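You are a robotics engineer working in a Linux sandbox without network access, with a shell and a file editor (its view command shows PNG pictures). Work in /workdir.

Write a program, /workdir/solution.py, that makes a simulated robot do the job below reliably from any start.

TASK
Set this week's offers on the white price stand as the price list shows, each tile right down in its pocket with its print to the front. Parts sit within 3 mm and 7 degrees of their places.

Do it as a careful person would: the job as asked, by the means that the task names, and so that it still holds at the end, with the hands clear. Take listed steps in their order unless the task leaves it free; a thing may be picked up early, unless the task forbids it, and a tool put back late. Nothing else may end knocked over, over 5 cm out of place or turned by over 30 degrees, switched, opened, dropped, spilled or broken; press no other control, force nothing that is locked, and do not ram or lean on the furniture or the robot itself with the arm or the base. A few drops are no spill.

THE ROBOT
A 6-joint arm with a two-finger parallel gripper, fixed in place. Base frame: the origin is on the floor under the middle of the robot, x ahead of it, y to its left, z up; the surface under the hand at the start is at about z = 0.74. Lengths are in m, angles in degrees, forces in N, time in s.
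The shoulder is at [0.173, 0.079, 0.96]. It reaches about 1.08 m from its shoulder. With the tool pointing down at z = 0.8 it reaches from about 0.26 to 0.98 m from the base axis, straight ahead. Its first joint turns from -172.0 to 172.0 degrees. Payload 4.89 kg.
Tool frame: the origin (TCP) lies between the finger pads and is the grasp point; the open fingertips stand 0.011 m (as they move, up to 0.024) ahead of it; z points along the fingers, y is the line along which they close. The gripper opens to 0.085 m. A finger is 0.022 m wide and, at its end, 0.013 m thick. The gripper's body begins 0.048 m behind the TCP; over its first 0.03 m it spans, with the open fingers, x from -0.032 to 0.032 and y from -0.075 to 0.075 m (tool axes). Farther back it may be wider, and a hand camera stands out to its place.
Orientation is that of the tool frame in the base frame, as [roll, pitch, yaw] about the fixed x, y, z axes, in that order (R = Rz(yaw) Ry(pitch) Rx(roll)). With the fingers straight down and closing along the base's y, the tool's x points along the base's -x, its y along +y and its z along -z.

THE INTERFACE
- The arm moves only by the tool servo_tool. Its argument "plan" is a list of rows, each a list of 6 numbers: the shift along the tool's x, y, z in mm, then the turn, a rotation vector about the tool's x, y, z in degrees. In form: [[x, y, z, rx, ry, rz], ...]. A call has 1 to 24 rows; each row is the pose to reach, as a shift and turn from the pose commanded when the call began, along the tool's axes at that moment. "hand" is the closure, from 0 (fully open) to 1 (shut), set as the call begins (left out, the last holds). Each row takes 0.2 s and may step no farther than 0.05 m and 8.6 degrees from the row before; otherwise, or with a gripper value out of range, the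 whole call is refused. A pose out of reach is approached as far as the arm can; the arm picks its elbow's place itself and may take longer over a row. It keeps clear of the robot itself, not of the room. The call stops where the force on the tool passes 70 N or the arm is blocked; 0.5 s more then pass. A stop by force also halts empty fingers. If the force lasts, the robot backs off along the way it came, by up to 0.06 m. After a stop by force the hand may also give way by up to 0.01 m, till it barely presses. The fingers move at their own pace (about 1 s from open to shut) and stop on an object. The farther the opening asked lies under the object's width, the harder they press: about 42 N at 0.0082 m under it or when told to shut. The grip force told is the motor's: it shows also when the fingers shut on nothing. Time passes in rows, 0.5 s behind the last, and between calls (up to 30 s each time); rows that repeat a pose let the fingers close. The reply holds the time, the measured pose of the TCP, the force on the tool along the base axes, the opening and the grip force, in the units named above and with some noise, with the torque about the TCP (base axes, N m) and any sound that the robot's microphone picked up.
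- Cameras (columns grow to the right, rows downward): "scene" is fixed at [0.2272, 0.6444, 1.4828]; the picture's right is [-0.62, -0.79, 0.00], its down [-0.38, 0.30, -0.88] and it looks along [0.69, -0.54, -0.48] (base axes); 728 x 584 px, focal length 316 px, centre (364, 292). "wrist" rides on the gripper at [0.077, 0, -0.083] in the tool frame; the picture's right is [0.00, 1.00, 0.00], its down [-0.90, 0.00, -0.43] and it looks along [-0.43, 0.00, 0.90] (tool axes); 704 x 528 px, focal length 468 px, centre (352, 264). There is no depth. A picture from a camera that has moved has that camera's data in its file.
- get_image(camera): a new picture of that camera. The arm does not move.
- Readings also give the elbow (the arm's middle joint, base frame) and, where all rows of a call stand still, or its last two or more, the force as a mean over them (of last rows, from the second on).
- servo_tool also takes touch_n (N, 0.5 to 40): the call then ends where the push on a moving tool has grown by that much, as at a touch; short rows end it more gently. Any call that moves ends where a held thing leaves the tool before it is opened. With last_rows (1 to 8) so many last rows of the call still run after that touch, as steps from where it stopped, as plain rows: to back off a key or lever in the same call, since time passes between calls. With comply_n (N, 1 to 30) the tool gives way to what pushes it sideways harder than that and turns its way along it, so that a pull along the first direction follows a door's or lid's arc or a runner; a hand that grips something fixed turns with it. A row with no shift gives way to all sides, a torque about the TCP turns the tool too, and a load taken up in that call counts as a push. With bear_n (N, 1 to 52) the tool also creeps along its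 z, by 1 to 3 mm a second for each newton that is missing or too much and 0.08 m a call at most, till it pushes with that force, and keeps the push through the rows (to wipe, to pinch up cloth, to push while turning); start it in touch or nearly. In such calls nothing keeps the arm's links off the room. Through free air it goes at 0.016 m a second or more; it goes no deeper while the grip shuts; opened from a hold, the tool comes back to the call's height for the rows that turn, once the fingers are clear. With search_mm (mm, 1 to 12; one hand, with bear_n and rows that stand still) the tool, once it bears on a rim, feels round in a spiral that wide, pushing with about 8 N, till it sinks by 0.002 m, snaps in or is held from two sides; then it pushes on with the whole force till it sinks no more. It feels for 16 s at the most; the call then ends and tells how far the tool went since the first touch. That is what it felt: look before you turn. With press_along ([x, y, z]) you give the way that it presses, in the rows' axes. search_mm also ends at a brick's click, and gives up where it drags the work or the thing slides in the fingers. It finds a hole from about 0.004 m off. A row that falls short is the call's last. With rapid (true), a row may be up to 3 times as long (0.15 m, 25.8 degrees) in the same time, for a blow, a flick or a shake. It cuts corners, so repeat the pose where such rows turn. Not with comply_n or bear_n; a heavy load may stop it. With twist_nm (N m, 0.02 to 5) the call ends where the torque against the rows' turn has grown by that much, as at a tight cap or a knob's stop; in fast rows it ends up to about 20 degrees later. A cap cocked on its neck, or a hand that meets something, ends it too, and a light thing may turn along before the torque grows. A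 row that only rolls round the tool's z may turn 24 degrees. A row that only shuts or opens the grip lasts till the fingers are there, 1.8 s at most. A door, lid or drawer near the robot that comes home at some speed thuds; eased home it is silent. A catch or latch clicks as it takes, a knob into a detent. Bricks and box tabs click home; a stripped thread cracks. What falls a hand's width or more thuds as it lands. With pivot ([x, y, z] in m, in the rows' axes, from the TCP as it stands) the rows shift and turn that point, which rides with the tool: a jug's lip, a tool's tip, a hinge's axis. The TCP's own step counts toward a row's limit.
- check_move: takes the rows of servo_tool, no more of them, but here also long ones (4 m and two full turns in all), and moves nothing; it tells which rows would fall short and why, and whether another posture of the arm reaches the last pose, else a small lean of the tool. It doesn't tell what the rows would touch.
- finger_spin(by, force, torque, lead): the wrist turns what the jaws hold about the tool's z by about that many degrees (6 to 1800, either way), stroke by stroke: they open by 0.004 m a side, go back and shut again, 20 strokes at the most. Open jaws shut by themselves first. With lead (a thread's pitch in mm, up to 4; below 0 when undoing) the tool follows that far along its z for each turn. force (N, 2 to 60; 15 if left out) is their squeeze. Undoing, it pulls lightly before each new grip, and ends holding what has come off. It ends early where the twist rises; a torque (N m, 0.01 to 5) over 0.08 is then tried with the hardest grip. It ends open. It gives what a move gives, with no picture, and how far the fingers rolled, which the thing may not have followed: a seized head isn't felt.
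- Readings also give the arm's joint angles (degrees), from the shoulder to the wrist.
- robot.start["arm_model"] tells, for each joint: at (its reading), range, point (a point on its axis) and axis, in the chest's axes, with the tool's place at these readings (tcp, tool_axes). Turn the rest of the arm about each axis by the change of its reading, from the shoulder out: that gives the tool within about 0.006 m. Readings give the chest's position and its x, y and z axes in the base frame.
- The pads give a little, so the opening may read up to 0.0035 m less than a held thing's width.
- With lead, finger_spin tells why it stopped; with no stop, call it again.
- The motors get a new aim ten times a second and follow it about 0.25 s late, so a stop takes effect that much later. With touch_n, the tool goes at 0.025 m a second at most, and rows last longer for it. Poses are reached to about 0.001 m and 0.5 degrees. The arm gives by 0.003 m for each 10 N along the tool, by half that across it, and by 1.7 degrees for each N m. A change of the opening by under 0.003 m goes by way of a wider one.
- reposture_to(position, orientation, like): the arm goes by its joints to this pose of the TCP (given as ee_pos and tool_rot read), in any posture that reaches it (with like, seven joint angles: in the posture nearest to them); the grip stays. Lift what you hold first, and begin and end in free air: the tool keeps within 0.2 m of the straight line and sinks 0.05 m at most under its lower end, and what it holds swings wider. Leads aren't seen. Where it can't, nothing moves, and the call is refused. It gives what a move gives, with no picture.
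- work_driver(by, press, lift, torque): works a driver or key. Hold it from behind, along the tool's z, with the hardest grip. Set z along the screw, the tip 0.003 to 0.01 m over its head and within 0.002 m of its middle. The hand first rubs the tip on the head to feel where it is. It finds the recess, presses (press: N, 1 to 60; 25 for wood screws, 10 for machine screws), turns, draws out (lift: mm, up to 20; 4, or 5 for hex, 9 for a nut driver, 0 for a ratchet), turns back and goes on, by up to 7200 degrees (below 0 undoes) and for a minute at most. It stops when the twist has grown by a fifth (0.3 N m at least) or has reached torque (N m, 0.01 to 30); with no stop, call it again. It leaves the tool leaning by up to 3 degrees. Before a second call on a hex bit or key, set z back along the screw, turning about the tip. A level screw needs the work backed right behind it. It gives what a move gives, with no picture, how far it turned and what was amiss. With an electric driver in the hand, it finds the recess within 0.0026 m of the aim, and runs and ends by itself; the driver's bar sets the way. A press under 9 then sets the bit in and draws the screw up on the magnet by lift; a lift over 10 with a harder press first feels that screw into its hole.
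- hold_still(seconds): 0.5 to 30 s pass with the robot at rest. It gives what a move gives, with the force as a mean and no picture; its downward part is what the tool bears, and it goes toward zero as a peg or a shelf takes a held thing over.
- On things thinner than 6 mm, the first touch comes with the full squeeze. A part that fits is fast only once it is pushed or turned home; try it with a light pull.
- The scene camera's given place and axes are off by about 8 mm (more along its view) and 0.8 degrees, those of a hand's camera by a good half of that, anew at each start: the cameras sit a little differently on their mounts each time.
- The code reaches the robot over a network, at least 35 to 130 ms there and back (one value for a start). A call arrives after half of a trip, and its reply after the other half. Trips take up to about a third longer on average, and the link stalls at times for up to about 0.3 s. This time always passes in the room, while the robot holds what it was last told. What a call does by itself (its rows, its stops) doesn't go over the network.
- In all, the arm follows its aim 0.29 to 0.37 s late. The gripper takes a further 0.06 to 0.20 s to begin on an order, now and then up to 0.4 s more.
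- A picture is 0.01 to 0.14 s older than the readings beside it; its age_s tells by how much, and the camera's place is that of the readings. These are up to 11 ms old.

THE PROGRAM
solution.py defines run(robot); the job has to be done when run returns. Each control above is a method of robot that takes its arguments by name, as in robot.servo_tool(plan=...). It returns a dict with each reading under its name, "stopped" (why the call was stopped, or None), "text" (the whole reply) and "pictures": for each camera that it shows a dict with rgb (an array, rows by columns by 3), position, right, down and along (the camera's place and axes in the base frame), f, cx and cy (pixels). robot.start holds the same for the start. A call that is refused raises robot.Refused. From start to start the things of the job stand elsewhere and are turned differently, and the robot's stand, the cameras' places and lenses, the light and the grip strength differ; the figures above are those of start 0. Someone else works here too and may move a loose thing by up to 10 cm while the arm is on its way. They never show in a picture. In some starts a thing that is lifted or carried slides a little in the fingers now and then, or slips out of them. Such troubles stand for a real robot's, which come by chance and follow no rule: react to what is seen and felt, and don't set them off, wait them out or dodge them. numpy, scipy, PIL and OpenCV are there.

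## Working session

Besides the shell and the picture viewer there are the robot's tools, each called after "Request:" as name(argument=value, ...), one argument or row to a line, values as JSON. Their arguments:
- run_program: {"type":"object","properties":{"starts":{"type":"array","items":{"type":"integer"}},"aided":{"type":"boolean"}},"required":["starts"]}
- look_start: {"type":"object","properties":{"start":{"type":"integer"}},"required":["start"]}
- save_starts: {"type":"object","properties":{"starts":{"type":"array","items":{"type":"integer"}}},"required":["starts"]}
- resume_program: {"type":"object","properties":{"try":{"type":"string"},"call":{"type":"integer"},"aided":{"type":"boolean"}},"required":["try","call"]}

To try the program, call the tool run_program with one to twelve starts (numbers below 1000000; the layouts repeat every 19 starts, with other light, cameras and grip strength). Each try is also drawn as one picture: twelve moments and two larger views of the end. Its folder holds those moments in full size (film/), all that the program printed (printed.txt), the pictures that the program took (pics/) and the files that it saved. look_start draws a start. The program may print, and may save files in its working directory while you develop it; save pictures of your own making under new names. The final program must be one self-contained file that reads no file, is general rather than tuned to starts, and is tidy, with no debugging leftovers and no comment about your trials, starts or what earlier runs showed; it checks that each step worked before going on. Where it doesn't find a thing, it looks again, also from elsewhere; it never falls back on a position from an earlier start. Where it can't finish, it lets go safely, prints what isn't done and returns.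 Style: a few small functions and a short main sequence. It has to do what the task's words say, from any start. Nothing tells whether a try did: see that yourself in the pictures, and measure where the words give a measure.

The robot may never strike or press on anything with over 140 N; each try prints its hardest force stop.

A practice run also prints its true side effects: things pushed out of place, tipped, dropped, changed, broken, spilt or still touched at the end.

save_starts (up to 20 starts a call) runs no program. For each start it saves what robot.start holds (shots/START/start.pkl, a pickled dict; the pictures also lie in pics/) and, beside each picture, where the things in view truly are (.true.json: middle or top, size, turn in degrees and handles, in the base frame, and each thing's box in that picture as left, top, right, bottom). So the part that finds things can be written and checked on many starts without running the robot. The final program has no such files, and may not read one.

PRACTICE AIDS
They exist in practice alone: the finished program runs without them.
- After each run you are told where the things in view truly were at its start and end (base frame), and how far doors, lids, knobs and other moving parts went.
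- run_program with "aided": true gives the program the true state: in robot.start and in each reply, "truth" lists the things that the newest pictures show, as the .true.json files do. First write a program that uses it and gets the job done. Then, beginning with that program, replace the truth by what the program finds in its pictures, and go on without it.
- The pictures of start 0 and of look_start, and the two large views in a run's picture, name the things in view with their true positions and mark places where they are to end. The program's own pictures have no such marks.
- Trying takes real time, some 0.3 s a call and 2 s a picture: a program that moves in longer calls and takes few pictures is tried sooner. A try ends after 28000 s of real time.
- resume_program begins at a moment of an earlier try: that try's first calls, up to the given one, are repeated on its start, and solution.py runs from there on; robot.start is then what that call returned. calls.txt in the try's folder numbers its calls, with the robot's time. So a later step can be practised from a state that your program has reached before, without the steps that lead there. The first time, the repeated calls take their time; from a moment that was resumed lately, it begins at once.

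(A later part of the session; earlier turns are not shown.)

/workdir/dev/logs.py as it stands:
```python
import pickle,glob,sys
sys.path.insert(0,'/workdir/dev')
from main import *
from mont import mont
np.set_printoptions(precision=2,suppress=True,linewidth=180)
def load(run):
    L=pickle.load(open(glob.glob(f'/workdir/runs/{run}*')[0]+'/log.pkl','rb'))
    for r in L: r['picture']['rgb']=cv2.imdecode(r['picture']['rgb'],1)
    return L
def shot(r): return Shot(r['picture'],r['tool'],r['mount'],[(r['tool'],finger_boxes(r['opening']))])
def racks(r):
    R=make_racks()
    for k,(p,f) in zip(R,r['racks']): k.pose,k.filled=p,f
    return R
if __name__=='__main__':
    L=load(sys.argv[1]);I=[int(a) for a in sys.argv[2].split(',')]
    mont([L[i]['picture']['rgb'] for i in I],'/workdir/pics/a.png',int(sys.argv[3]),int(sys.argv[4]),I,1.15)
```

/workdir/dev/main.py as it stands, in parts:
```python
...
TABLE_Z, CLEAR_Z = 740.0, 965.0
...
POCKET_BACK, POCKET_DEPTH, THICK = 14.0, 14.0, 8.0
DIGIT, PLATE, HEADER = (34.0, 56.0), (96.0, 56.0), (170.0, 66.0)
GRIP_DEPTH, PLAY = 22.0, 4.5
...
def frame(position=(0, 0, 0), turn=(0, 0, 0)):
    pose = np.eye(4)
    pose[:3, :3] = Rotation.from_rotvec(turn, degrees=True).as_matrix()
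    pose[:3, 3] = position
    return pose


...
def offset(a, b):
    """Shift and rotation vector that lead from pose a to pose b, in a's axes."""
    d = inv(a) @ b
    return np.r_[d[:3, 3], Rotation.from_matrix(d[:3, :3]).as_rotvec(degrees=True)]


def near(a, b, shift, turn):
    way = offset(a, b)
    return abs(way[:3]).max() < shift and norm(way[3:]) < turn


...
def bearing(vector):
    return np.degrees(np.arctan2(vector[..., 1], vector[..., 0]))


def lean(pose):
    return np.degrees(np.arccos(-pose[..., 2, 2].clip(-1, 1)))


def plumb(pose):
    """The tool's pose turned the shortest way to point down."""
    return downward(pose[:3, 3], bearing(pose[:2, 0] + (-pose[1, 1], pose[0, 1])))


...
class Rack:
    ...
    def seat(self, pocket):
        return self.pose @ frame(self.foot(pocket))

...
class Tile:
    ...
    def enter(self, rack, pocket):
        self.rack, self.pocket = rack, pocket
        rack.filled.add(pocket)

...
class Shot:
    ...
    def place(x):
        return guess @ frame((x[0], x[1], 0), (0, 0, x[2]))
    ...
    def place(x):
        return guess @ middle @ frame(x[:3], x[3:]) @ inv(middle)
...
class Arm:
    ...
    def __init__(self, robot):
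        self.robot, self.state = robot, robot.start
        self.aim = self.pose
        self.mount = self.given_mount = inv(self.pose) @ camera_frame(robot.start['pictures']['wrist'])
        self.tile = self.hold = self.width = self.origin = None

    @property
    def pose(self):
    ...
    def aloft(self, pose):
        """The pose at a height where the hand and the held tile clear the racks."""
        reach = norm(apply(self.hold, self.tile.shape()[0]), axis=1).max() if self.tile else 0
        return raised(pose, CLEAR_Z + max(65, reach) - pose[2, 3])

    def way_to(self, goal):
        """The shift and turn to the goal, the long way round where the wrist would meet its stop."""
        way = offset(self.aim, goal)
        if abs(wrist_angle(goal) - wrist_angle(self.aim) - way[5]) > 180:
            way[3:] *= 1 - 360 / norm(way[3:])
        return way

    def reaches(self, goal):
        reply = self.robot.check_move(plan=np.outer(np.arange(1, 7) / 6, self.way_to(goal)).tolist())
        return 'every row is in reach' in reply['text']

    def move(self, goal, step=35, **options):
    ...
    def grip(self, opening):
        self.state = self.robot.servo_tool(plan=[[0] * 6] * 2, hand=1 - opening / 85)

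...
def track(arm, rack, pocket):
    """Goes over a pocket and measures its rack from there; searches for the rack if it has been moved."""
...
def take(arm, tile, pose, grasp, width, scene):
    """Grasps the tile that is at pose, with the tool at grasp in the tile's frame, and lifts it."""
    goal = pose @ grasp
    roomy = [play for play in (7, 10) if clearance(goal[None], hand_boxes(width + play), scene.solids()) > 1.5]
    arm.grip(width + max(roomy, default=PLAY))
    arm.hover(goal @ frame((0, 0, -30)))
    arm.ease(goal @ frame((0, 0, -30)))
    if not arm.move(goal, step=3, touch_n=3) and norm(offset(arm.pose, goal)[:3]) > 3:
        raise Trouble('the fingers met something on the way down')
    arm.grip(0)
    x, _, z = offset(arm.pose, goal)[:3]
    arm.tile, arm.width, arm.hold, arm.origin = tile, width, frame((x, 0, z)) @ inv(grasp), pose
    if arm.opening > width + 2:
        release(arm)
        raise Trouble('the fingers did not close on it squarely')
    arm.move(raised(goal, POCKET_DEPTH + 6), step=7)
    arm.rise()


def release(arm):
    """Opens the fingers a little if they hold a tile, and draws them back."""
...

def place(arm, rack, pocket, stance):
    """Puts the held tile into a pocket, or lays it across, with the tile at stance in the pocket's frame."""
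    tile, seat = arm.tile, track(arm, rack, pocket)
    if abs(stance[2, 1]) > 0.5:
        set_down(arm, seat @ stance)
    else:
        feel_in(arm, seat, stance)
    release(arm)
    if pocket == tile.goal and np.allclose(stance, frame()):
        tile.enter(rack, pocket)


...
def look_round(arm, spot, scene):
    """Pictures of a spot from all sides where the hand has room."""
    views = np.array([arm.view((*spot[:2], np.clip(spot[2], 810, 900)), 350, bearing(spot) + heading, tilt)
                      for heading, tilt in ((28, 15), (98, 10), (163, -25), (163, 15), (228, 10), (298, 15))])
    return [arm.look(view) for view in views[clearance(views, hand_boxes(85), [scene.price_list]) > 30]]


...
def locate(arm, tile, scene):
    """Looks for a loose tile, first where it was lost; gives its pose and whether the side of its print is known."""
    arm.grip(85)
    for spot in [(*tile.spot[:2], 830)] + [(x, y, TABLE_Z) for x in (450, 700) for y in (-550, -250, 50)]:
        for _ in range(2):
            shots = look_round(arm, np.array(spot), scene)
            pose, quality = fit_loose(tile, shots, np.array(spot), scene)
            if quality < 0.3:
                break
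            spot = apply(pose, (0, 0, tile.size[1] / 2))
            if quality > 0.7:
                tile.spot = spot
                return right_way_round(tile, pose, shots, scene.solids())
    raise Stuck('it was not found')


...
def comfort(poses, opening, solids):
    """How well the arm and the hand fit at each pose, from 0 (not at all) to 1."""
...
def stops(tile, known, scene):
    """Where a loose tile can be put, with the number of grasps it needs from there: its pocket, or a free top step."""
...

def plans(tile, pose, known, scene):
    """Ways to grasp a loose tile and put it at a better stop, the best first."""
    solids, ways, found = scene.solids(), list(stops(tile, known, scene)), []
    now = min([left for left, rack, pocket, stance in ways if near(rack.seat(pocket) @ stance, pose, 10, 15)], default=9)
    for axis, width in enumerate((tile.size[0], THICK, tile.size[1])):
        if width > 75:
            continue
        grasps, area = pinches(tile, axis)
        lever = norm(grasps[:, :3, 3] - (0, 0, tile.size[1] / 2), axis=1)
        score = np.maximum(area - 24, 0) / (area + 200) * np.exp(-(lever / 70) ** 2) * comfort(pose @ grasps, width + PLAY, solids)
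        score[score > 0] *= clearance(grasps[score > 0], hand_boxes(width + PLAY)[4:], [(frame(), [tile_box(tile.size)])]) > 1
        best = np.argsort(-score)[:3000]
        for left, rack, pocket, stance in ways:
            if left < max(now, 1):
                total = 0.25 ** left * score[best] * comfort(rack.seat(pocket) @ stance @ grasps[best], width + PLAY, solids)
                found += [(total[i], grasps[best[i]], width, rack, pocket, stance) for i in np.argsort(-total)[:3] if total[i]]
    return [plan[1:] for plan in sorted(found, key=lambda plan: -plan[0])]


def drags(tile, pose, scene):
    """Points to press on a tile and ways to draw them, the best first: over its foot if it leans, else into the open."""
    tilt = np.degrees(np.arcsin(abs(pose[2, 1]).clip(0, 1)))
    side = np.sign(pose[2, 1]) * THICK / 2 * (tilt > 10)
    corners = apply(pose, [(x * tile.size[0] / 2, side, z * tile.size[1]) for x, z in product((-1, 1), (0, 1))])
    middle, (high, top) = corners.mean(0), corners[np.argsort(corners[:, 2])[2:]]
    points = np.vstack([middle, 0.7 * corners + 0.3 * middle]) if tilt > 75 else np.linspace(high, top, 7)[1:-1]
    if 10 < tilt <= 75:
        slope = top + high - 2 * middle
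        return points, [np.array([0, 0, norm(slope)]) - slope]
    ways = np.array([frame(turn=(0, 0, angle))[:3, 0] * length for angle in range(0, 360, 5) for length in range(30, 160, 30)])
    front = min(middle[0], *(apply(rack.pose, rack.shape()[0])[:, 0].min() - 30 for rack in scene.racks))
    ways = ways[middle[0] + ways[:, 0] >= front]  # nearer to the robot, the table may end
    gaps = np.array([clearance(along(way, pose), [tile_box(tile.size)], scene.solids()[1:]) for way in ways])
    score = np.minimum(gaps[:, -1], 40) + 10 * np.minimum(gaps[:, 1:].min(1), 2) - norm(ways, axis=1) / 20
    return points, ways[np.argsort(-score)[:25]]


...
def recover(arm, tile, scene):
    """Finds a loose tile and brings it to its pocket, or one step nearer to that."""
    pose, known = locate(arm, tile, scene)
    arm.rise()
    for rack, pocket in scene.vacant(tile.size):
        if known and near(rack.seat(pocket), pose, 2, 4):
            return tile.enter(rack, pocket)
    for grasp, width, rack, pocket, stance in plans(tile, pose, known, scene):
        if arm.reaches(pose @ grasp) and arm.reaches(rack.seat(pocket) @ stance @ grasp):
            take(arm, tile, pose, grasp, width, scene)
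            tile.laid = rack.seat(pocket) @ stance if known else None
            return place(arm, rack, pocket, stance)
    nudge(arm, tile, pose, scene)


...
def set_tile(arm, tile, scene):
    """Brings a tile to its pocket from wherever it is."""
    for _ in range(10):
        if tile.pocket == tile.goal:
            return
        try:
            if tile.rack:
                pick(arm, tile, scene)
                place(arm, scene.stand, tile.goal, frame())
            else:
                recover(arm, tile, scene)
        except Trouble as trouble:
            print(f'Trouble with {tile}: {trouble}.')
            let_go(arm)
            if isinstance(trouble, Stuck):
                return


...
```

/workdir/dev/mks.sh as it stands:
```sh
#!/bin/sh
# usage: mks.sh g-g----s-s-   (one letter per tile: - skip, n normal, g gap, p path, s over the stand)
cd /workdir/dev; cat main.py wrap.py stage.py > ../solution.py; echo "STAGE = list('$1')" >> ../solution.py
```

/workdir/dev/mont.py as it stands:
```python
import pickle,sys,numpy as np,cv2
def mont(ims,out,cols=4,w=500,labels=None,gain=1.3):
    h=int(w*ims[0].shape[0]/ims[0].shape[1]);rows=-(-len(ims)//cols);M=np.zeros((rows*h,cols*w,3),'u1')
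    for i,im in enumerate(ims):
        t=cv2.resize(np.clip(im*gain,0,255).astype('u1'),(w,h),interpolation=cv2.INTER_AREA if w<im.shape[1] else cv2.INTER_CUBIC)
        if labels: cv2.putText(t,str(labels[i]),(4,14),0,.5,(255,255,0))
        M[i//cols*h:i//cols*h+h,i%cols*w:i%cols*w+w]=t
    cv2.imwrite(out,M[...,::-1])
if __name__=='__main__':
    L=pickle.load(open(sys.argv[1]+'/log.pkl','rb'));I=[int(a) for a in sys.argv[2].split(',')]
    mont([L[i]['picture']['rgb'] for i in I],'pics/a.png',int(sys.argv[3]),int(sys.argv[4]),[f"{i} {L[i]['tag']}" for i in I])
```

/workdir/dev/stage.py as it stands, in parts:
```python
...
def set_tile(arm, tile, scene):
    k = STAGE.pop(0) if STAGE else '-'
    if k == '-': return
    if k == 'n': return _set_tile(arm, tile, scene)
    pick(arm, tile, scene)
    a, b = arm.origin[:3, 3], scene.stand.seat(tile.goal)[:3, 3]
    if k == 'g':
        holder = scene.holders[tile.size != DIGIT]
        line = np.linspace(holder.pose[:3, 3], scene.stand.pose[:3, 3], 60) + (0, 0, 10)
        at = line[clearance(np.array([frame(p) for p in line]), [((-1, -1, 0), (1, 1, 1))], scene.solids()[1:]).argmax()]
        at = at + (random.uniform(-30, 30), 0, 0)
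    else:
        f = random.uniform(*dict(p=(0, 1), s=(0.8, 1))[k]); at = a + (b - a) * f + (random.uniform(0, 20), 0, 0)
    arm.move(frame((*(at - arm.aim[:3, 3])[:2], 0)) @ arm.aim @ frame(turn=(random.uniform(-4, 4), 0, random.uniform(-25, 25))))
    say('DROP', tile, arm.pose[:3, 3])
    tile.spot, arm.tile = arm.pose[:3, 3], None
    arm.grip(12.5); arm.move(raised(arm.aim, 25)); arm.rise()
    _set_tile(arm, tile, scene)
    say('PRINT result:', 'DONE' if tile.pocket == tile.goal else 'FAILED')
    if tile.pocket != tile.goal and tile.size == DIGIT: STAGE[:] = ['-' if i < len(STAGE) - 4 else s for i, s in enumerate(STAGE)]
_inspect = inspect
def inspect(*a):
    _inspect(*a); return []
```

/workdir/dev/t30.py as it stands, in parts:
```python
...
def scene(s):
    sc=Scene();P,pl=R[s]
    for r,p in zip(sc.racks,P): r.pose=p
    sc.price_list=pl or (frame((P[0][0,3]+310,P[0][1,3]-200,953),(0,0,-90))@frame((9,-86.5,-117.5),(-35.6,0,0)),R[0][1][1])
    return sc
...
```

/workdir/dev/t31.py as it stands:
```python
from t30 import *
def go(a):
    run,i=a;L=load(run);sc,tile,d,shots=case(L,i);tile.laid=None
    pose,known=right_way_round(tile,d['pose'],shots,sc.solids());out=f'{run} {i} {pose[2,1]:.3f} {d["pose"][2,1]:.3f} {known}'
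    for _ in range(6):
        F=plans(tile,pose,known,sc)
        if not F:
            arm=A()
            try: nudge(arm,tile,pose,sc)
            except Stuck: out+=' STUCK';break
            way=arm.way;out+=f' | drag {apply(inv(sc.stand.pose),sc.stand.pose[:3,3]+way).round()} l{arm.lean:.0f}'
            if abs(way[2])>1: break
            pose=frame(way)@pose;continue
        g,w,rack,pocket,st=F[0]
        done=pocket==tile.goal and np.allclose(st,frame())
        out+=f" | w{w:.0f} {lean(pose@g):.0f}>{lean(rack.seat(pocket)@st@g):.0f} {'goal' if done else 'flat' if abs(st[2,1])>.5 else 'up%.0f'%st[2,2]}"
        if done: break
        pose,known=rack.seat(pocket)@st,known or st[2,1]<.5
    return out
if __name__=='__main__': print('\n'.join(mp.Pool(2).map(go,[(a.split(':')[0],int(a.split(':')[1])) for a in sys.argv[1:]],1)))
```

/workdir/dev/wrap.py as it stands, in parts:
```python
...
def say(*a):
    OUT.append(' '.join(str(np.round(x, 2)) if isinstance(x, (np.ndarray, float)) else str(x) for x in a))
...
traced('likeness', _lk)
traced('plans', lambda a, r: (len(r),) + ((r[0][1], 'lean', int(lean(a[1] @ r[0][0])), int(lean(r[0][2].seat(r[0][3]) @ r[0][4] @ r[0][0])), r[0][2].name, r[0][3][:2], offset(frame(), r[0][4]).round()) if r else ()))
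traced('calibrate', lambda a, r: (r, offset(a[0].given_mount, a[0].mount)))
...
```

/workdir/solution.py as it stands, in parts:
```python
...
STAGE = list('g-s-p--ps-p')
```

```bash
cd /workdir; python3 dev/rs.py 028 | sed 's/ top\[[^]]*\]/ top/g' | cut -c1-900
```

```text
== 028_start13

D digit1,-8 | #17 q0.92 [97, 134, 4] t90 e0.8 NOPLAN nudged | #23 q0.96 [84, 161, 4] t90 e1.3 w34 35>54 top ok | #30 q0.81 [-1, 64, 138] t0 e1.4 w8 0>0 goal ok !!DONE
D digit1,+90 | #38 q0.88 [64, -212, 3] t90 e1.0 w56 0>0 top | #45 q0.96 [-1, 102, 156] t90 e0.9 w34 35>54 top ok | #52 q0.8 [0, 64, 138] t0 e0.8 w8 2>3 goal lip-9.5 !!the pocket was not felt. call 280 | #59 q0.8 [1, 65, 138] t0 e1.0 w8 0>0 goal ok !!DONE
D digit2,+90 | #67 q0.87 [156, 247, 68] t0 e1.0 w8 0>0 goal ok !!DONE
D heade4,+0 | #75 q0.91 [-25, -86, 49] t90 e1.1 w66 9>47 top F14 F14 F14 ok | #82 q0.83 [34, 64, 227] t90 e4.1 w8 47>42 top !!something was in the way. call 497 | #89 q0.56 [-12, 69, 223] t90 e3.4 | #95 q0.77 [57, 70, 223] t90 e0.9 ? w8 48>41 top F5 F5 F8 ok | #102 q0.9 [-135, -262, 96] t180 e0.4 w8 42>47 top ok | #109 q0.81 [-124, -232, 181] t90 e1.4 w8 47>42 top ok !!DONE
D namep1,-86 | #117 q0.85 [32, -125, 3] t90 e1.0 ? w56 0>0 top | #124 q0.85 [-123, -268, 114] t90 e0.5 ? w56 40>48 top ok | #131 q0.84 [-129, -235, 144] t90 e0.9 w8 52>38 goal ok !!DONE
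D namep3,-86 | #139 q0.87 [-31, -79, 72] t90 e1.4 w56 35>54 top ok | #146 q0.84 [-128, -236, 144] t90 e0.8 w8 47>42 top ok | #153 q0.91 [-138, -263, 96] t0 e1.0 w8 1>1 goal F14 F14 ok !!DONE
== 028_start16

D digit1,-8 | #17 q0.9 [180, -46, 1] t0 e0.8 w8 6>6 goal ok !!DONE
D digit1,+90 | #25 q0.94 [114, -72, 28] t23 e0.3 w34 0>23 top ok | #32 q0.88 [0, 64, 138] t0 e0.8 w8 0>0 goal ok !!DONE
D digit2,+90 | #40 q0.9 [200, -30, 1] t15 e0.6 ? w34 0>15 top ok | #47 q0.88 [0, 64, 138] t0 e0.1 w8 2>2 goal ok !!DONE
D heade4,+0 | #55 q0.89 [-145, -75, 31] t114 e0.5 ? NOPLAN nudged | #61 q0.93 [-145, -76, 29] t113 e0.8 ? w66 22>1 top lost@345 | #67 q0.96 [-141, -96, 32] t116 e0.6 ? NOPLAN nudged | #73 q0.92 [-145, -102, 26] t110 e0.6 ? w66 19>2 top | #80 q0.94 [0, 108, 156] t90 e1.0 ? w66 43>45 top ok | #87 q0.89 [33, 64, 226] t90 e2.4 ? w8 50>39 top F8 F8 F7 ok | #94 q0.82 [-1, 65, 138] t180 e0.5 w8 43>46 top ok | #101 q0.8 [-374, -2, 181] t90 e0.8 w8 47>42 top F9 ok !!DONE
D namep1,-86 | #109 q0.85 [-56, -114, 4] t90 e0.8 NOPLAN nudged | #115 q0.9 [-91, -161, 4] t90 e0.5 w56 0>0 top | #122 q0.89 [-340, -13, 114] t90 e0.4 w56 39>50 top ok | #129 q0.85 [-370, -2, 144] t90 e0.6 w8 48>41 goal ok !!DONE
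D namep3,-86 | #137 q0.89 [-206, 7, 47] t90 e1.0 w8 58>33 goal ok !!DONE
== 028_start17

D digit1,-8 | #17 q0.36 [91, 13, 94] t0 e89.8 | #23 q0.38 [88, 16, 94] t0 e87.6 | #29 q0.0  | #35 q0.0  | #41 q0.0  | #47 q0.28 [245, 22, 55] t0 e41.7 | #53 q0.31 [35, 16, 92] t0 e44.2 | #59 q0.41 [89, 14, 97] t0 e90.2 | #65 q0.32 [-534, 31, 39] t0 e80.8 | #71 q0.31 [-558, 32, 35] t0 e57.0 !!it was not found. call 169 !!FAILED
D heade4,+0 | #77 q0.79 [-7, 81, 152] t0 e0.1 w8 3>3 top ok !!DONE
D namep1,-86 | #85 q0.84 [-183, -153, 5] t90 e0.5 w56 0>0 top | #92 q0.87 [-351, 14, 114] t90 e0.3 w56 39>50 top ok | #99 q0.83 [-356, -35, 144] t90 e0.8 w8 53>36 goal ok !!DONE
D namep3,-86 | #107 q0.82 [-108, 13, 110] t0 e1.0 w8 1>1 goal ok !!DONE
== 028_start2

D digit1,-8 | #17 q0.89 [165, -37, 1] t10 e1.5 NOPLAN nudged | #23 q0.87 [164, -38, 0] t0 e1.4 NOPLAN nudged | #29 q0.94 [162, -36, 4] t90 e1.1 NOPLAN UNREACH UNREACH UNREACH UNREACH !!the hand has no room to pick it up. call 115 !!FAILED
D heade4,+0 | #36 q0.99 [-280, 182, 4] t90 e1.4 ? w66 0>0 top | #42 q0.98 [-1, 39, 156] t90 e1.3 ? w66 42>47 top lip+1.2 F14 F14 ok | #49 q0.77 [32, 68, 224] t90 e1.4 ? w8 50>39 top UNREACH STOP(245 stopped in row 14: the force) !!something was in the way. call 247 | #54 q0.37 [-1, 61, 149] t0 e94.5 | #60 q0.36 [2, 61, 150] t0 e95.7 | #66 q0.0  | #72 q0.0  | #78 q0.0  | #84 q0.0  | #90 q0.0  | #96 q0.94 [-250, 26, 4] t90 e1.1 NOPLAN nudged | #102 q0.89 [-286, 108, 4] t90 e1.0 w66 0>0 top | #118 q0.94 [0, 106, 156] t90 e1.0 w66 44>45 top UNREACH UNREACH lip+1.4 ok | #125 q0.68 [32, 64, 223] t90 e1.1 | #131 q0.87 [31, 64, 223] t90 e1.2 w8 51>38 top UNREACH lost@510 | #137 q0.36 [1, 61, 149] t0 e94.4 | #143 q0.35 [-2, 61, 150] t0 e100.1 | #149 q0.0  | #155 q0.0  | #161 q0.0  | #167 q0.0  | #173 q0.0  | #179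 q0.95 [-227, 62, 85] t90 e0.5 w8 49>40 top ok !!DONE
D namep1,-86 | #187 q0.83 [-31, -106, 30] t90 e0.8 NOPLAN nudged | #193 q0.8 [-31, -193, 5] t90 e1.2 w56 0>0 top | #200 q0.9 [-269, 30, 114] t90 e1.4 w56 39>50 top ok | #207 q0.86 [-264, -18, 144] t90 e0.7 w8 52>37 goal ok !!DONE
D namep3,-86 | #215 q0.91 [-126, 9, 110] t0 e1.0 w8 0>0 goal ok !!DONE
== 028_start4

D digit1,-8 | #17 q0.92 [-46, 129, 0] t0 e1.0 w8 14>14 goal ok !!DONE
D digit1,+90 | #25 q0.85 [127, -316, 5] t90 e1.6 ? w34 45>44 top UNREACH UNREACH UNREACH UNREACH lip+1.9 ok | #32 q0.83 [0, 64, 138] t180 e1.3 w8 40>49 top ok | #39 q0.88 [-28, 63, 155] t90 e1.0 w8 54>36 goal UNREACH UNREACH UNREACH ok | #46 q0.76 [-1, 63, 138] t0 e1.2 w8 0>0 goal ok !!DONE
D digit2,+90 | #54 q0.95 [-38, -130, 18] t90 e0.5 w56 6>6 top ok | #61 q0.84 [27, 63, 155] t90 e1.3 w8 53>36 goal ok !!DONE
D heade4,+0 | #69 q0.88 [-50, -183, 110] t0 e0.7 w8 1>1 top F6 ok !!DONE
D namep1,-86 | #76 q0.92 [-205, -308, 4] t90 e0.9 w56 0>0 top | #83 q0.91 [-102, -270, 114] t90 e1.3 w56 40>49 top lip+1.7 ok | #90 q0.84 [-61, -247, 144] t90 e1.2 w8 49>40 goal ok !!DONE
D namep3,-86 | #98 q0.92 [21, -113, 31] t90 e1.0 w56 8>45 top ok | #105 q0.91 [-61, -246, 144] t90 e1.1 w8 54>35 goal ok !!DONE
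== 028_start6

D digit1,-8 | #17 q0.96 [238, -5, 17] t90 e0.7 NOPLAN nudged | #23 q0.89 [234, -20, 4] t90 e0.5 ? NOPLAN nudged | #29 q0.88 [242, -50, 4] t90 e0.9 ? w56 2>2 top lost@119 | #35 q0.85 [201, -123, 4] t90 e0.4 ? w34 40>49 top ok | #41 q0.84 [0, 64, 138] t0 e1.0 ? NOPLAN nudged | #46 q0.75 [3, 64, 138] t0 e1.0 w8 0>0 goal ok !!DONE
D digit1,+90 | #54 q0.92 [-8, -71, 43] t90 e0.4 w8 0>0 top ok | #60 q0.97 [28, 65, 155] t90 e0.5 w8 50>39 goal ok !!DONE
D digit2,+90 | #68 q0.86 [200, 15, 4] t90 e0.7 ? NOPLAN nudged | #74 q0.87 [230, -37, 4] t90 e0.5 ? w56 0>0 top | #80 q0.95 [1, 105, 156] t90 e1.1 ? w34 36>52 top ok | #86 q0.82 [0, 65, 138] t0 e1.0 ? NOPLAN nudged | #91 q0.79 [1, 65, 138] t0 e1.0 w8 1>1 goal ok !!DONE
D heade4,+0 | #99 q0.94 [-73, 34, 110] t0 e0.8 w8 0>0 top ok !!DONE
D namep1,-86 | #107 q0.92 [-121, -85, 26] t0 e0.7 w8 1>0 goal ok !!DONE
D namep3,-86 | #115 q0.91 [-73, -50, 78] t155 e1.0 ? NOPLAN nudged | #121 q0.82 [-73, -79, 28] t149 e1.1 ? NOPLAN nudged | #127 q0.84 [-72, -79, 28] t149 e1.0 ? NOPLAN nudged | #133 q0.5 [-89, -39, 65] t180 e61.8 | #139 q0.53 [-87, -39, 65] t180 e61.8 | #145 q0.0  | #151 q0.0  | #157 q0.49 [-222, -121, 65] t0 e55.7 | #163 q0.47 [-224, -121, 65] t0 e54.1 | #167 q0.0  | #171 q0.0  | #176 q0.0  !!it was not found. call 815 !!FAILED
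```

```bash
cd /workdir; grep -h 'check' runs/028_start{2,4}/out.txt | cut -c1-230 | sort | uniq -c | sort -rn | head -14; grep -v 'fit_rack\|likeness\|search\|likeliest\|check' runs/028_start2/out.txt | cut -c1-190 | sed -n 4,48p; grep 'fit_rack.*stand' runs/028_start13/out.txt | cut -c1-80 | awk '{printf "%s; ", $0}'
```

```text
      4   check would fall short: row 4, 5, 6 (row 4: joint 3 at its end (1 is at the shoulder); short by 0.043 m and 39.0 degrees; another posture of the arm reaches the last pose)
      2   check would fall short: row 4, 5, 6 (row 4: the arm would meet the robot's body; short by 0.043 m and 16.0 degrees; another posture of the arm reaches the last pose)
      2   check would fall short: row 4, 5, 6 (row 4: the arm would meet the robot's body; short by 0.033 m and 12.0 degrees; another posture of the arm reaches the last pose)
      2   check would fall short: row 2, 3, 4, 5, 6 (row 2: joint 3 at its end (1 is at the shoulder); short by 0.023 m and 23.0 degrees; another posture of the arm reaches the last pose)
      1   check would fall short: row 6 (row 6: the arm would meet the robot's body; short by 0.039 m and 27.0 degrees; another posture of the arm reaches the last pose)
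      1   check would fall short: row 6 (row 6: the arm would meet the robot's body; short by 0.039 m and 10.0 degrees; another posture of the arm reaches the last pose)
      1   check would fall short: row 6 (row 6: the arm would meet the robot's body; short by 0.03 m and 22.0 degrees; no clear posture reaches the last pose from here; it does with the tool turned by [12.0, -2.0, 9.0] degrees about the b
      1   check would fall short: row 3 (row 3: joint 3 at its end (1 is at the shoulder); short by 0.005 m and 8.0 degrees; another posture of the arm reaches the last pose)
      1   check would fall short: row 2, 3, 4, 5 (row 2: joint 3 at its end (1 is at the shoulder); short by 0.011 m and 16.0 degrees; another posture of the arm reaches the last pose)
DROP the digit for step 1, -8 mm from the middle [ 672.  -340.3 1029.6]
  fit_loose 17 [ 672.  -340.3  830. ] q 0.89 [165.07 -37.09   1.09  -9.99  -2.96  37.7 ] number one tile [ 1.4 -1.5 -0.3] tilt 10 (25s)
  locate 17 [165.07 -37.09   1.09  -9.99  -2.96  37.7 ] True (43s)
  plans 17 0 (13s)
  drags 17 [-8.45 -5.25  0.89] 
    touch 2 short by [0.07 0.47 4.74] at [168.08 -38.13  81.81  39.75 171.51  -7.65] call 63
  nudge 17 done (35s)
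  fit_loose 23 [ 675.55 -337.53  830.  ] q 0.87 [164.44 -37.58   0.39  -0.09   0.14  38.45] number one tile [ 1.1 -1.4 -0.1] tilt 0 (16s)
  locate 23 [164.43 -37.56   0.39  -0.05   0.15  38.45] True (34s)
  plans 23 0 (5s)
  drags 23 [ 77.94 -45.     0.  ] (7s)
    touch 2 short by [0.02 0.03 4.85] at [ 164.46  -28.24   81.81 -172.53    7.63    8.01] call 90
  nudge 23 done (50s)
  fit_loose 29 [ 670.94 -339.55  830.  ] q 0.94 [162.35 -35.56   4.07   3.36 125.45 126.98] number one tile [ 1.1 -0.5 -0.1] tilt 90 (14s)
  locate 29 [162.35 -35.56   4.07 -89.29   2.39  -1.63] True (37s)
  plans 29 0 (6s)
  drags 29 [-150.    0.    0.] 
PRINT Trouble with the digit for step 1, -8 mm from the middle: the hand has no room to pick it up. call 115
PRINT result: FAILED
  take 30 the header for step 4, +0 mm from the middle opening 7.9 (11s)
DROP the header for step 4, +0 mm from the middle [ 757.3   43.6 1073.2]
  fit_loose 36 [757.3  43.6 830. ] q 0.99 [-279.92  182.42    4.01  -43.96  -98.74   99.15] offer header [ 1.4 -1.1  0.2] tilt 90 (15s)
  locate 36 [-328.87  138.15    4.22  -84.47   37.4   -37.45] False (34s)
  plans 36 19 66.0 lean 0 0 stand (3, 0) [  0. -22.  18. -90.   0.   0.] 
  take 36 the header for step 4, +0 mm from the middle opening 66.2 (20s)
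    touch 5 short by [-0.3  -1.43 10.23] at [  8.71  73.61 171.01 179.8   -0.21  -0.  ] call 165
  fit_loose 42 [ 791.5 -190.3  830. ] q 0.98 [  -0.83   39.39  155.99   -0.18 -127.29 -127.23] offer header [ 1.1 -1.3  0.3] tilt 90 (17s)
  locate 42 [ -0.83  39.39 155.99 -90.03   0.13   0.03] False (34s)
  plans 42 18 66.0 lean 42 47 stand (3, 0) [-33.   0.  85.   0.  90.   0.] 
  take 42 the header for step 4, +0 mm from the middle opening 66.1 (15s)
    LIP 170.0 False [-0.26 -5.42 15.25  0.05 -0.2   0.04] call 200
    PUSH 170.0 False [-0.06 -0.24 14.2  -0.05  0.07  0.14] call 204
    LIP 170.0 False [ 0.22 -4.34 13.83  0.55 -0.2   0.14] call 208
    PUSH 170.0 False [-0.58  0.76 14.11  0.75 -0.2   0.14] call 212
    LIP 170.0 False [ 0.49 -3.78 14.31  0.75 -0.2   0.24] call 216
    PUSH 170.0 True [ 0.3   2.69 -0.09  0.85 -0.2   0.24] call 220
  fit_loose 49 [ 781.  -181.7  830. ] q 0.77 [  32.     68.36  223.56  125.62   -3.26 -125.75] offer header [ 1.4 -0.9 -0.3] tilt 90 (19s)
  locate 49 [ -34.     68.26  223.63 -127.31   -0.1  -127.17] False (39s)
  plans 49 24 8.0 lean 50 39 stand (3, 0) [   0.   -0.   66. -180.    0.    0.] 
  stop 245 stopped in row 14: the force on the tool passed its limit at 70 N (the readings are from a [-3.9 -1.4  2.9]
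    touch 4 short by [25.04  0.93 21.09] at [-59.4   67.04 287.91   0.34 128.9    0.44] call 247
PRINT Trouble with the header for step 4, +0 mm from the middle: something was in the way. call 247
  fit_loose 54 [ 786.64 -181.07  830.  ] q 0.37 [ -1.35  60.67 148.98 -48.69   0.04  -0.01] price stand [-84.8   2.8 -94.5] tilt 0 (15s)
  fit_loose 60 [ 803.77 -181.81  910.46] q 0.36 [  1.76  60.67 149.56 -47.15   0.03   0.01] price stand [-84.    5.9 -95.7] tilt 0 (13s)
  fit_loose 66 [ 450. -550.  740.] q 0.0 (5s)
  fit_rack 24 stand [ 0.11 -0.26  0.06] 0.94 ;   fit_rack 31 stand [-0.47 -0.29 -0.12] 0.96 ;   fit_rack 39 stand [0.35 0.42 0.13] 0.94 ;   fit_rack 46 stand [ 0.1  -0.28 -0.02] 0.95 ;   fit_rack 53 stand [-0.43 -0.1  -0.08] 0.97 ;   fit_rack 60 stand [-0.33 -0.01  0.01] 0.94 ;   fit_rack 68 stand [ 0.37  0.09 -0.  ] 0.92 ;   fit_rack 76 stand [0.58 0.43 0.07] 0.92 ;   fit_rack 83 stand [-0.37 -3.73  0.24] 0.95 ;   fit_rack 110 stand [1.26 0.55 0.36] 0.96 ;   fit_rack 132 stand [-0.34  0.56 -0.08] 0.86 ;   fit_rack 154 stand [ 0.41 -0.04  0.  ] 0.79 ;   fit_rack 155 stand [-0.02 -0.26  0.03] 0.86 ; 
```

```bash
cd /workdir; grep -n 'check' runs/028_start2/out.txt | cut -c1-330; cd dev; python3 logs.py 028_start17 12,14,15,16,17,29 3 480
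```

```text
30:  check would fall short: row 4, 5, 6 (row 4: joint 3 at its end (1 is at the shoulder); short by 0.043 m and 39.0 degrees; another posture of the arm reaches the last pose)
31:  check would fall short: row 4, 5, 6 (row 4: joint 3 at its end (1 is at the shoulder); short by 0.043 m and 39.0 degrees; another posture of the arm reaches the last pose)
32:  check would fall short: row 4, 5, 6 (row 4: joint 3 at its end (1 is at the shoulder); short by 0.043 m and 39.0 degrees; another posture of the arm reaches the last pose)
33:  check would fall short: row 4, 5, 6 (row 4: joint 3 at its end (1 is at the shoulder); short by 0.043 m and 39.0 degrees; another posture of the arm reaches the last pose)
62:  check would fall short: row 2, 3, 4, 5 (row 2: joint 3 at its end (1 is at the shoulder); short by 0.011 m and 16.0 degrees; another posture of the arm reaches the last pose)
104:  check would fall short: row 2, 3, 4, 5, 6 (row 2: joint 3 at its end (1 is at the shoulder); short by 0.023 m and 23.0 degrees; another posture of the arm reaches the last pose)
105:  check would fall short: row 2, 3, 4, 5, 6 (row 2: joint 3 at its end (1 is at the shoulder); short by 0.023 m and 23.0 degrees; another posture of the arm reaches the last pose)
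116:  check would fall short: row 3 (row 3: joint 3 at its end (1 is at the shoulder); short by 0.005 m and 8.0 degrees; another posture of the arm reaches the last pose)
```

View /workdir/pics/a.png

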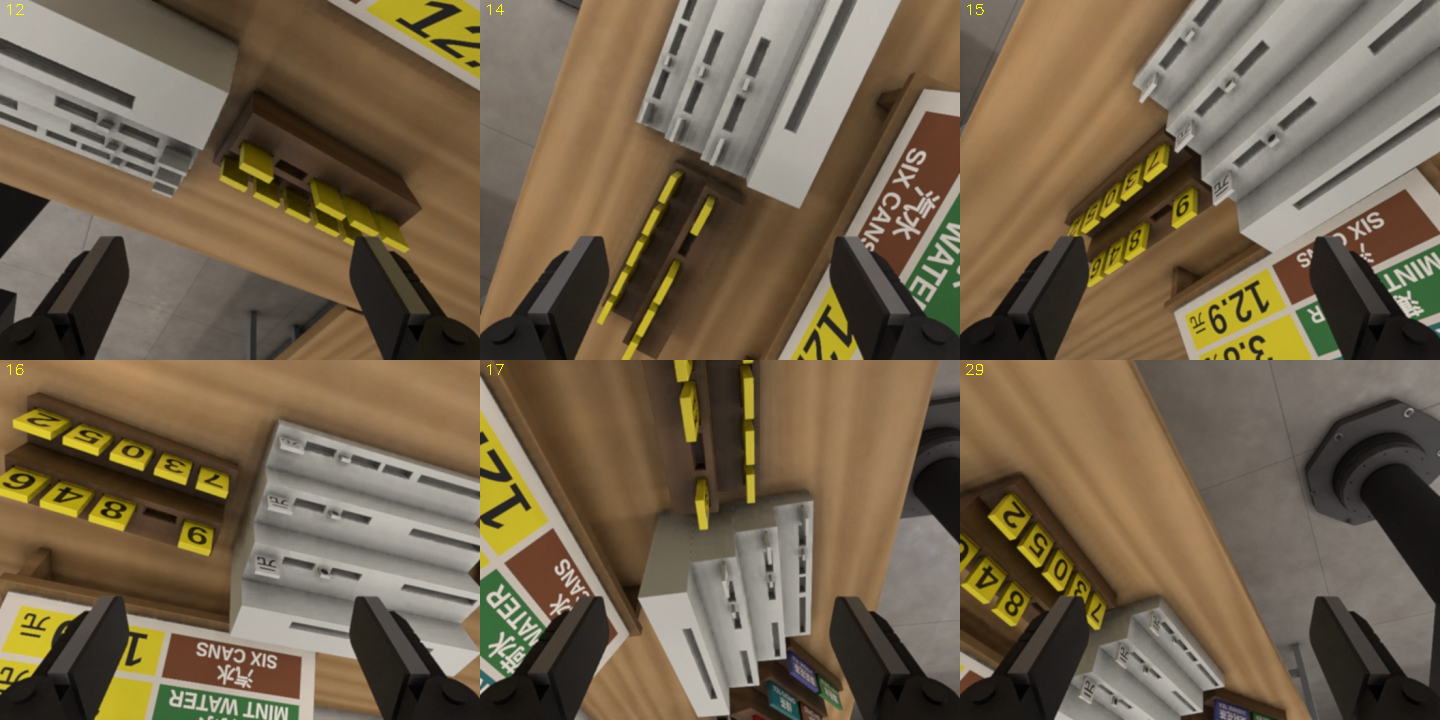

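```bash
cd /workdir/dev; cp main.py main_v5.py; python3 - <<'E'
s=open('main.py').read()
def rep(a,b):
    global s
    assert s.count(a)==1,a
    s=s.replace(a,b)
rep('''        self.tile = self.hold = self.width = self.origin = None
''','''        self.tile = self.hold = self.width = self.origin = None
        self.headroom = 0
''')
rep(".max() if self.tile else 0\n",".max() if self.tile else 65 + self.headroom\n")
rep('''        reply = self.robot.check_move(plan=np.outer(np.arange(1, 7) / 6, self.way_to(goal)).tolist())
        return 'every row is in reach' in reply['text']
''','''        rows = [*np.linspace(0, self.way_to(self.aloft(plumb(goal))), 6)[1:], self.way_to(self.aloft(goal)), self.way_to(goal)]
        return 'every row is in reach' in self.robot.check_move(plan=np.array(rows).tolist())['text']
''')
rep("np.clip(spot[2], 810, 900)), 350, bearing(spot)","np.clip(spot[2], 810, 900)), 350 + arm.headroom, bearing(spot)")
rep('''    arm.grip(85)
    for spot in [(*tile.spot[:2], 830)] + [(x, y, TABLE_Z) for x in (450, 700) for y in (-550, -250, 50)]:
''','''    arm.grip(85)
    elsewhere = sorted(product((450, 700), (-550, -250, 50), [TABLE_Z]), key=lambda spot: norm(spot - tile.spot))
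    for spot in [(*tile.spot[:2], 830), *elsewhere]:
''')
rep('''    pose, known = locate(arm, tile, scene)
''','''    arm.headroom = max(max(tile.size) - HEADER[1], 0)  # it may stand on end on a top step
    pose, known = locate(arm, tile, scene)
''')
i=s.index("def plans(");j=s.index("    for axis, width in enumerate((tile.size[0], THICK")
s=s[:i]+'''def better_stops(tile, pose, known, scene):
    """The stops that bring a tile nearer to its pocket, or else show another side of it."""
    here, others = [9], []
    for left, rack, pocket, stance in stops(tile, known, scene):
        if left and near(rack.seat(pocket) @ stance, pose, 10, 15):
            here.append(left)
        else:
            others.append((left, rack, pocket, stance))
    return [stop for stop in others if stop[0] < min(here) + (not known)]


def plans(tile, pose, known, scene):
    """Ways to grasp a loose tile and put it at a better stop, the best first."""
    solids, found = scene.solids(), []
'''+s[j:]
rep('''        for left, rack, pocket, stance in ways:
            if left < max(now, 1):
                total = 0.25 ** left * score[best] * comfort(rack.seat(pocket) @ stance @ grasps[best], width + PLAY, solids)
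                found += [(total[i], grasps[best[i]], width, rack, pocket, stance) for i in np.argsort(-total)[:3] if total[i]]
''','''        for left, rack, pocket, stance in better_stops(tile, pose, known, scene):
            total = 0.25 ** left * score[best] * comfort(rack.seat(pocket) @ stance @ grasps[best], width + PLAY, solids)
            found += [(total[i], grasps[best[i]], width, rack, pocket, stance) for i in np.argsort(-total)[:3] if total[i]]
''')
rep("if tilt > 75 else","if tilt > 55 else")
rep("if 10 < tilt <= 75:","if 10 < tilt <= 55:")
open('main.py','w').write(s)
E
python3 t31.py 028_start6:41 028_start6:86 028_start2:29 028_start16:55 028_start16:67 028_start6:115 028_start6:121 028_start2:49 028_start16:87 028_start2:187;  python3 logs.py 028_start6 37,38,39,40,41,110,112,113,114,128,130,131 4 400
```

```text
028_start6 41 -0.000 -0.010 False | w8 0>0 up1 | w8 1>1 goal
028_start6 86 -0.000 -0.005 False | w8 0>0 up1 | w8 0>0 goal
028_start2 29 -1.000 1.000 True | drag [ 3. 30.  0.] l33 | drag [47. 37.  0.] l23 | w34 1>0 flat | w34 64>26 up1 | w8 0>0 goal
028_start16 55 -0.916 -0.916 False | w66 24>0 flat | w66 44>46 up0 | w8 50>40 goal
028_start16 67 -0.903 -0.903 False | w8 65>7 up-1 | w8 44>46 up0 | w8 50>40 goal
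028_start6 115 -0.424 -0.424 False | drag [  0. -24.   5.] l13
028_start6 121 -0.519 0.519 False | drag [  0. -29.   8.] l16
028_start2 49 0.000 0.053 False | w8 49>41 goal
028_start16 87 -0.000 0.002 False | w8 48>42 goal
028_start2 187 -1.000 1.000 True | drag [ -2. -90.   0.] l1 | w56 36>54 up0 | w8 52>38 goal
```

View /workdir/pics/a.png

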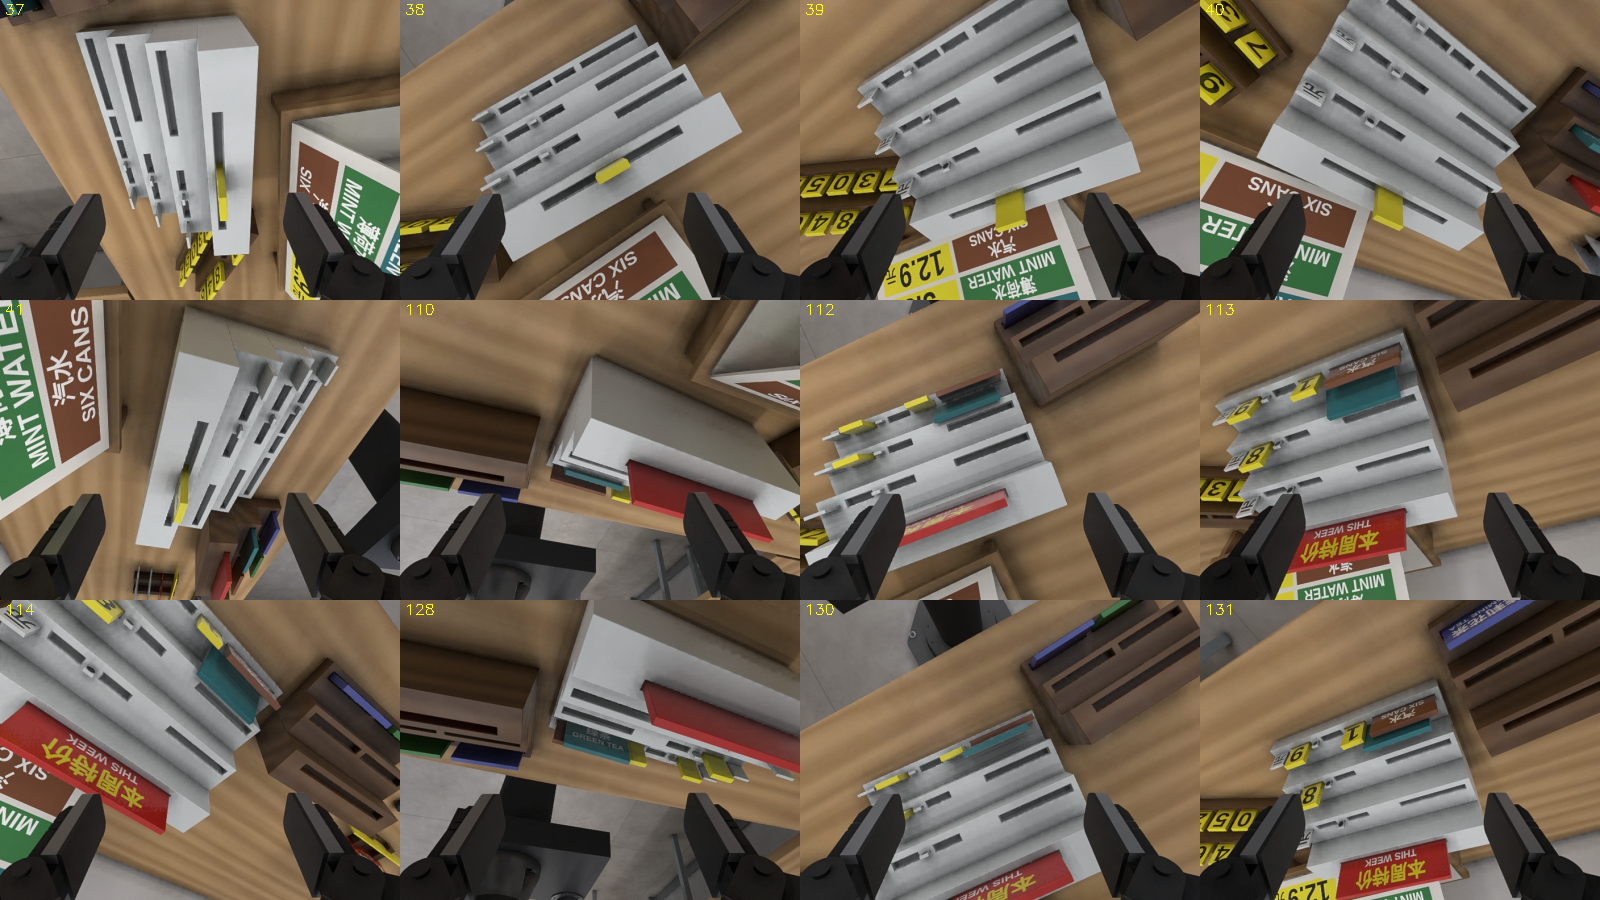

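```bash
cd /workdir/dev; python3 - <<'E'
s=open('main.py').read()
def rep(a,b):
    global s
    assert s.count(a)==1,a
    s=s.replace(a,b)
rep('''    tile, seat = arm.tile, track(arm, rack, pocket)
''','''    seat = track(arm, rack, pocket)
''')
rep('''    release(arm)
    if pocket == tile.goal and np.allclose(stance, frame()):
        tile.enter(rack, pocket)
''','''    release(arm)
''')
rep('''                place(arm, scene.stand, tile.goal, frame())
''','''                place(arm, scene.stand, tile.goal, frame())
                tile.enter(scene.stand, tile.goal)
''')
rep('''        for left, rack, pocket, stance in better_stops(tile, pose, known, scene):
''','''        for stop in better_stops(tile, pose, known, scene):
            left, rack, pocket, stance = stop
''')
rep("width, rack, pocket, stance) for i in np.argsort","width, stop) for i in np.argsort")
rep("    for grasp, width, rack, pocket, stance in plans(","    for grasp, width, (left, rack, pocket, stance) in plans(")
rep('''            tile.laid = rack.seat(pocket) @ stance if known else None
            return place(arm, rack, pocket, stance)
''','''            place(arm, rack, pocket, stance)
            tile.laid = rack.seat(pocket) @ stance if known else None
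            if not left:
                tile.enter(rack, pocket)
            return
''')
open('main.py','w').write(s)
s=open('wrap.py').read()
rep("int(lean(r[0][2].seat(r[0][3]) @ r[0][4] @ r[0][0])), r[0][2].name, r[0][3][:2], offset(frame(), r[0][4]).round())","int(lean(r[0][2][1].seat(r[0][2][2]) @ r[0][2][3] @ r[0][0])), r[0][2][1].name, r[0][2][2][:2], offset(frame(), r[0][2][3]).round())")
open('wrap.py','w').write(s)
s=open('stage.py').read()
rep("STAGE else '-'","STAGE else 'n' if WHOLE else '-'")
rep("    _inspect(*a); return []","    r = _inspect(*a); say('PRINT inspect:', len(r), 'undone'); return r if WHOLE else []")
rep("['-' if i < len(STAGE) - 4","['n' if i < len(STAGE) - 4")
open('stage.py','w').write(s)
for f in('t30.py','t31.py'):
    s=open(f).read();rep("g,w,rack,pocket,st=F[0]","g,w,(left,rack,pocket,st)=F[0]");rep("done=pocket==tile.goal and np.allclose(st,frame())","done=not left");open(f,'w').write(s)
E
sed -i 's|echo "STAGE = list(.$1.)"|echo "STAGE = list(\x27$1\x27); WHOLE = \x27-\x27 not in STAGE"|' mks.sh; sh mks.sh ngnnpnnpnps; tail -2 ../solution.py; python3 t31.py 028_start6:41 028_start16:87
```

```text
    r = _inspect(*a); say('PRINT inspect:', len(r), 'undone'); return r if WHOLE else []
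STAGE = list('ngnnpnnpnps'); WHOLE = '-' not in STAGE
028_start6 41 -0.000 -0.010 False | w8 2>2 up1 | w8 1>1 goal
028_start16 87 -0.000 0.002 False | w8 49>42 up1 | w8 1>1 goal
```

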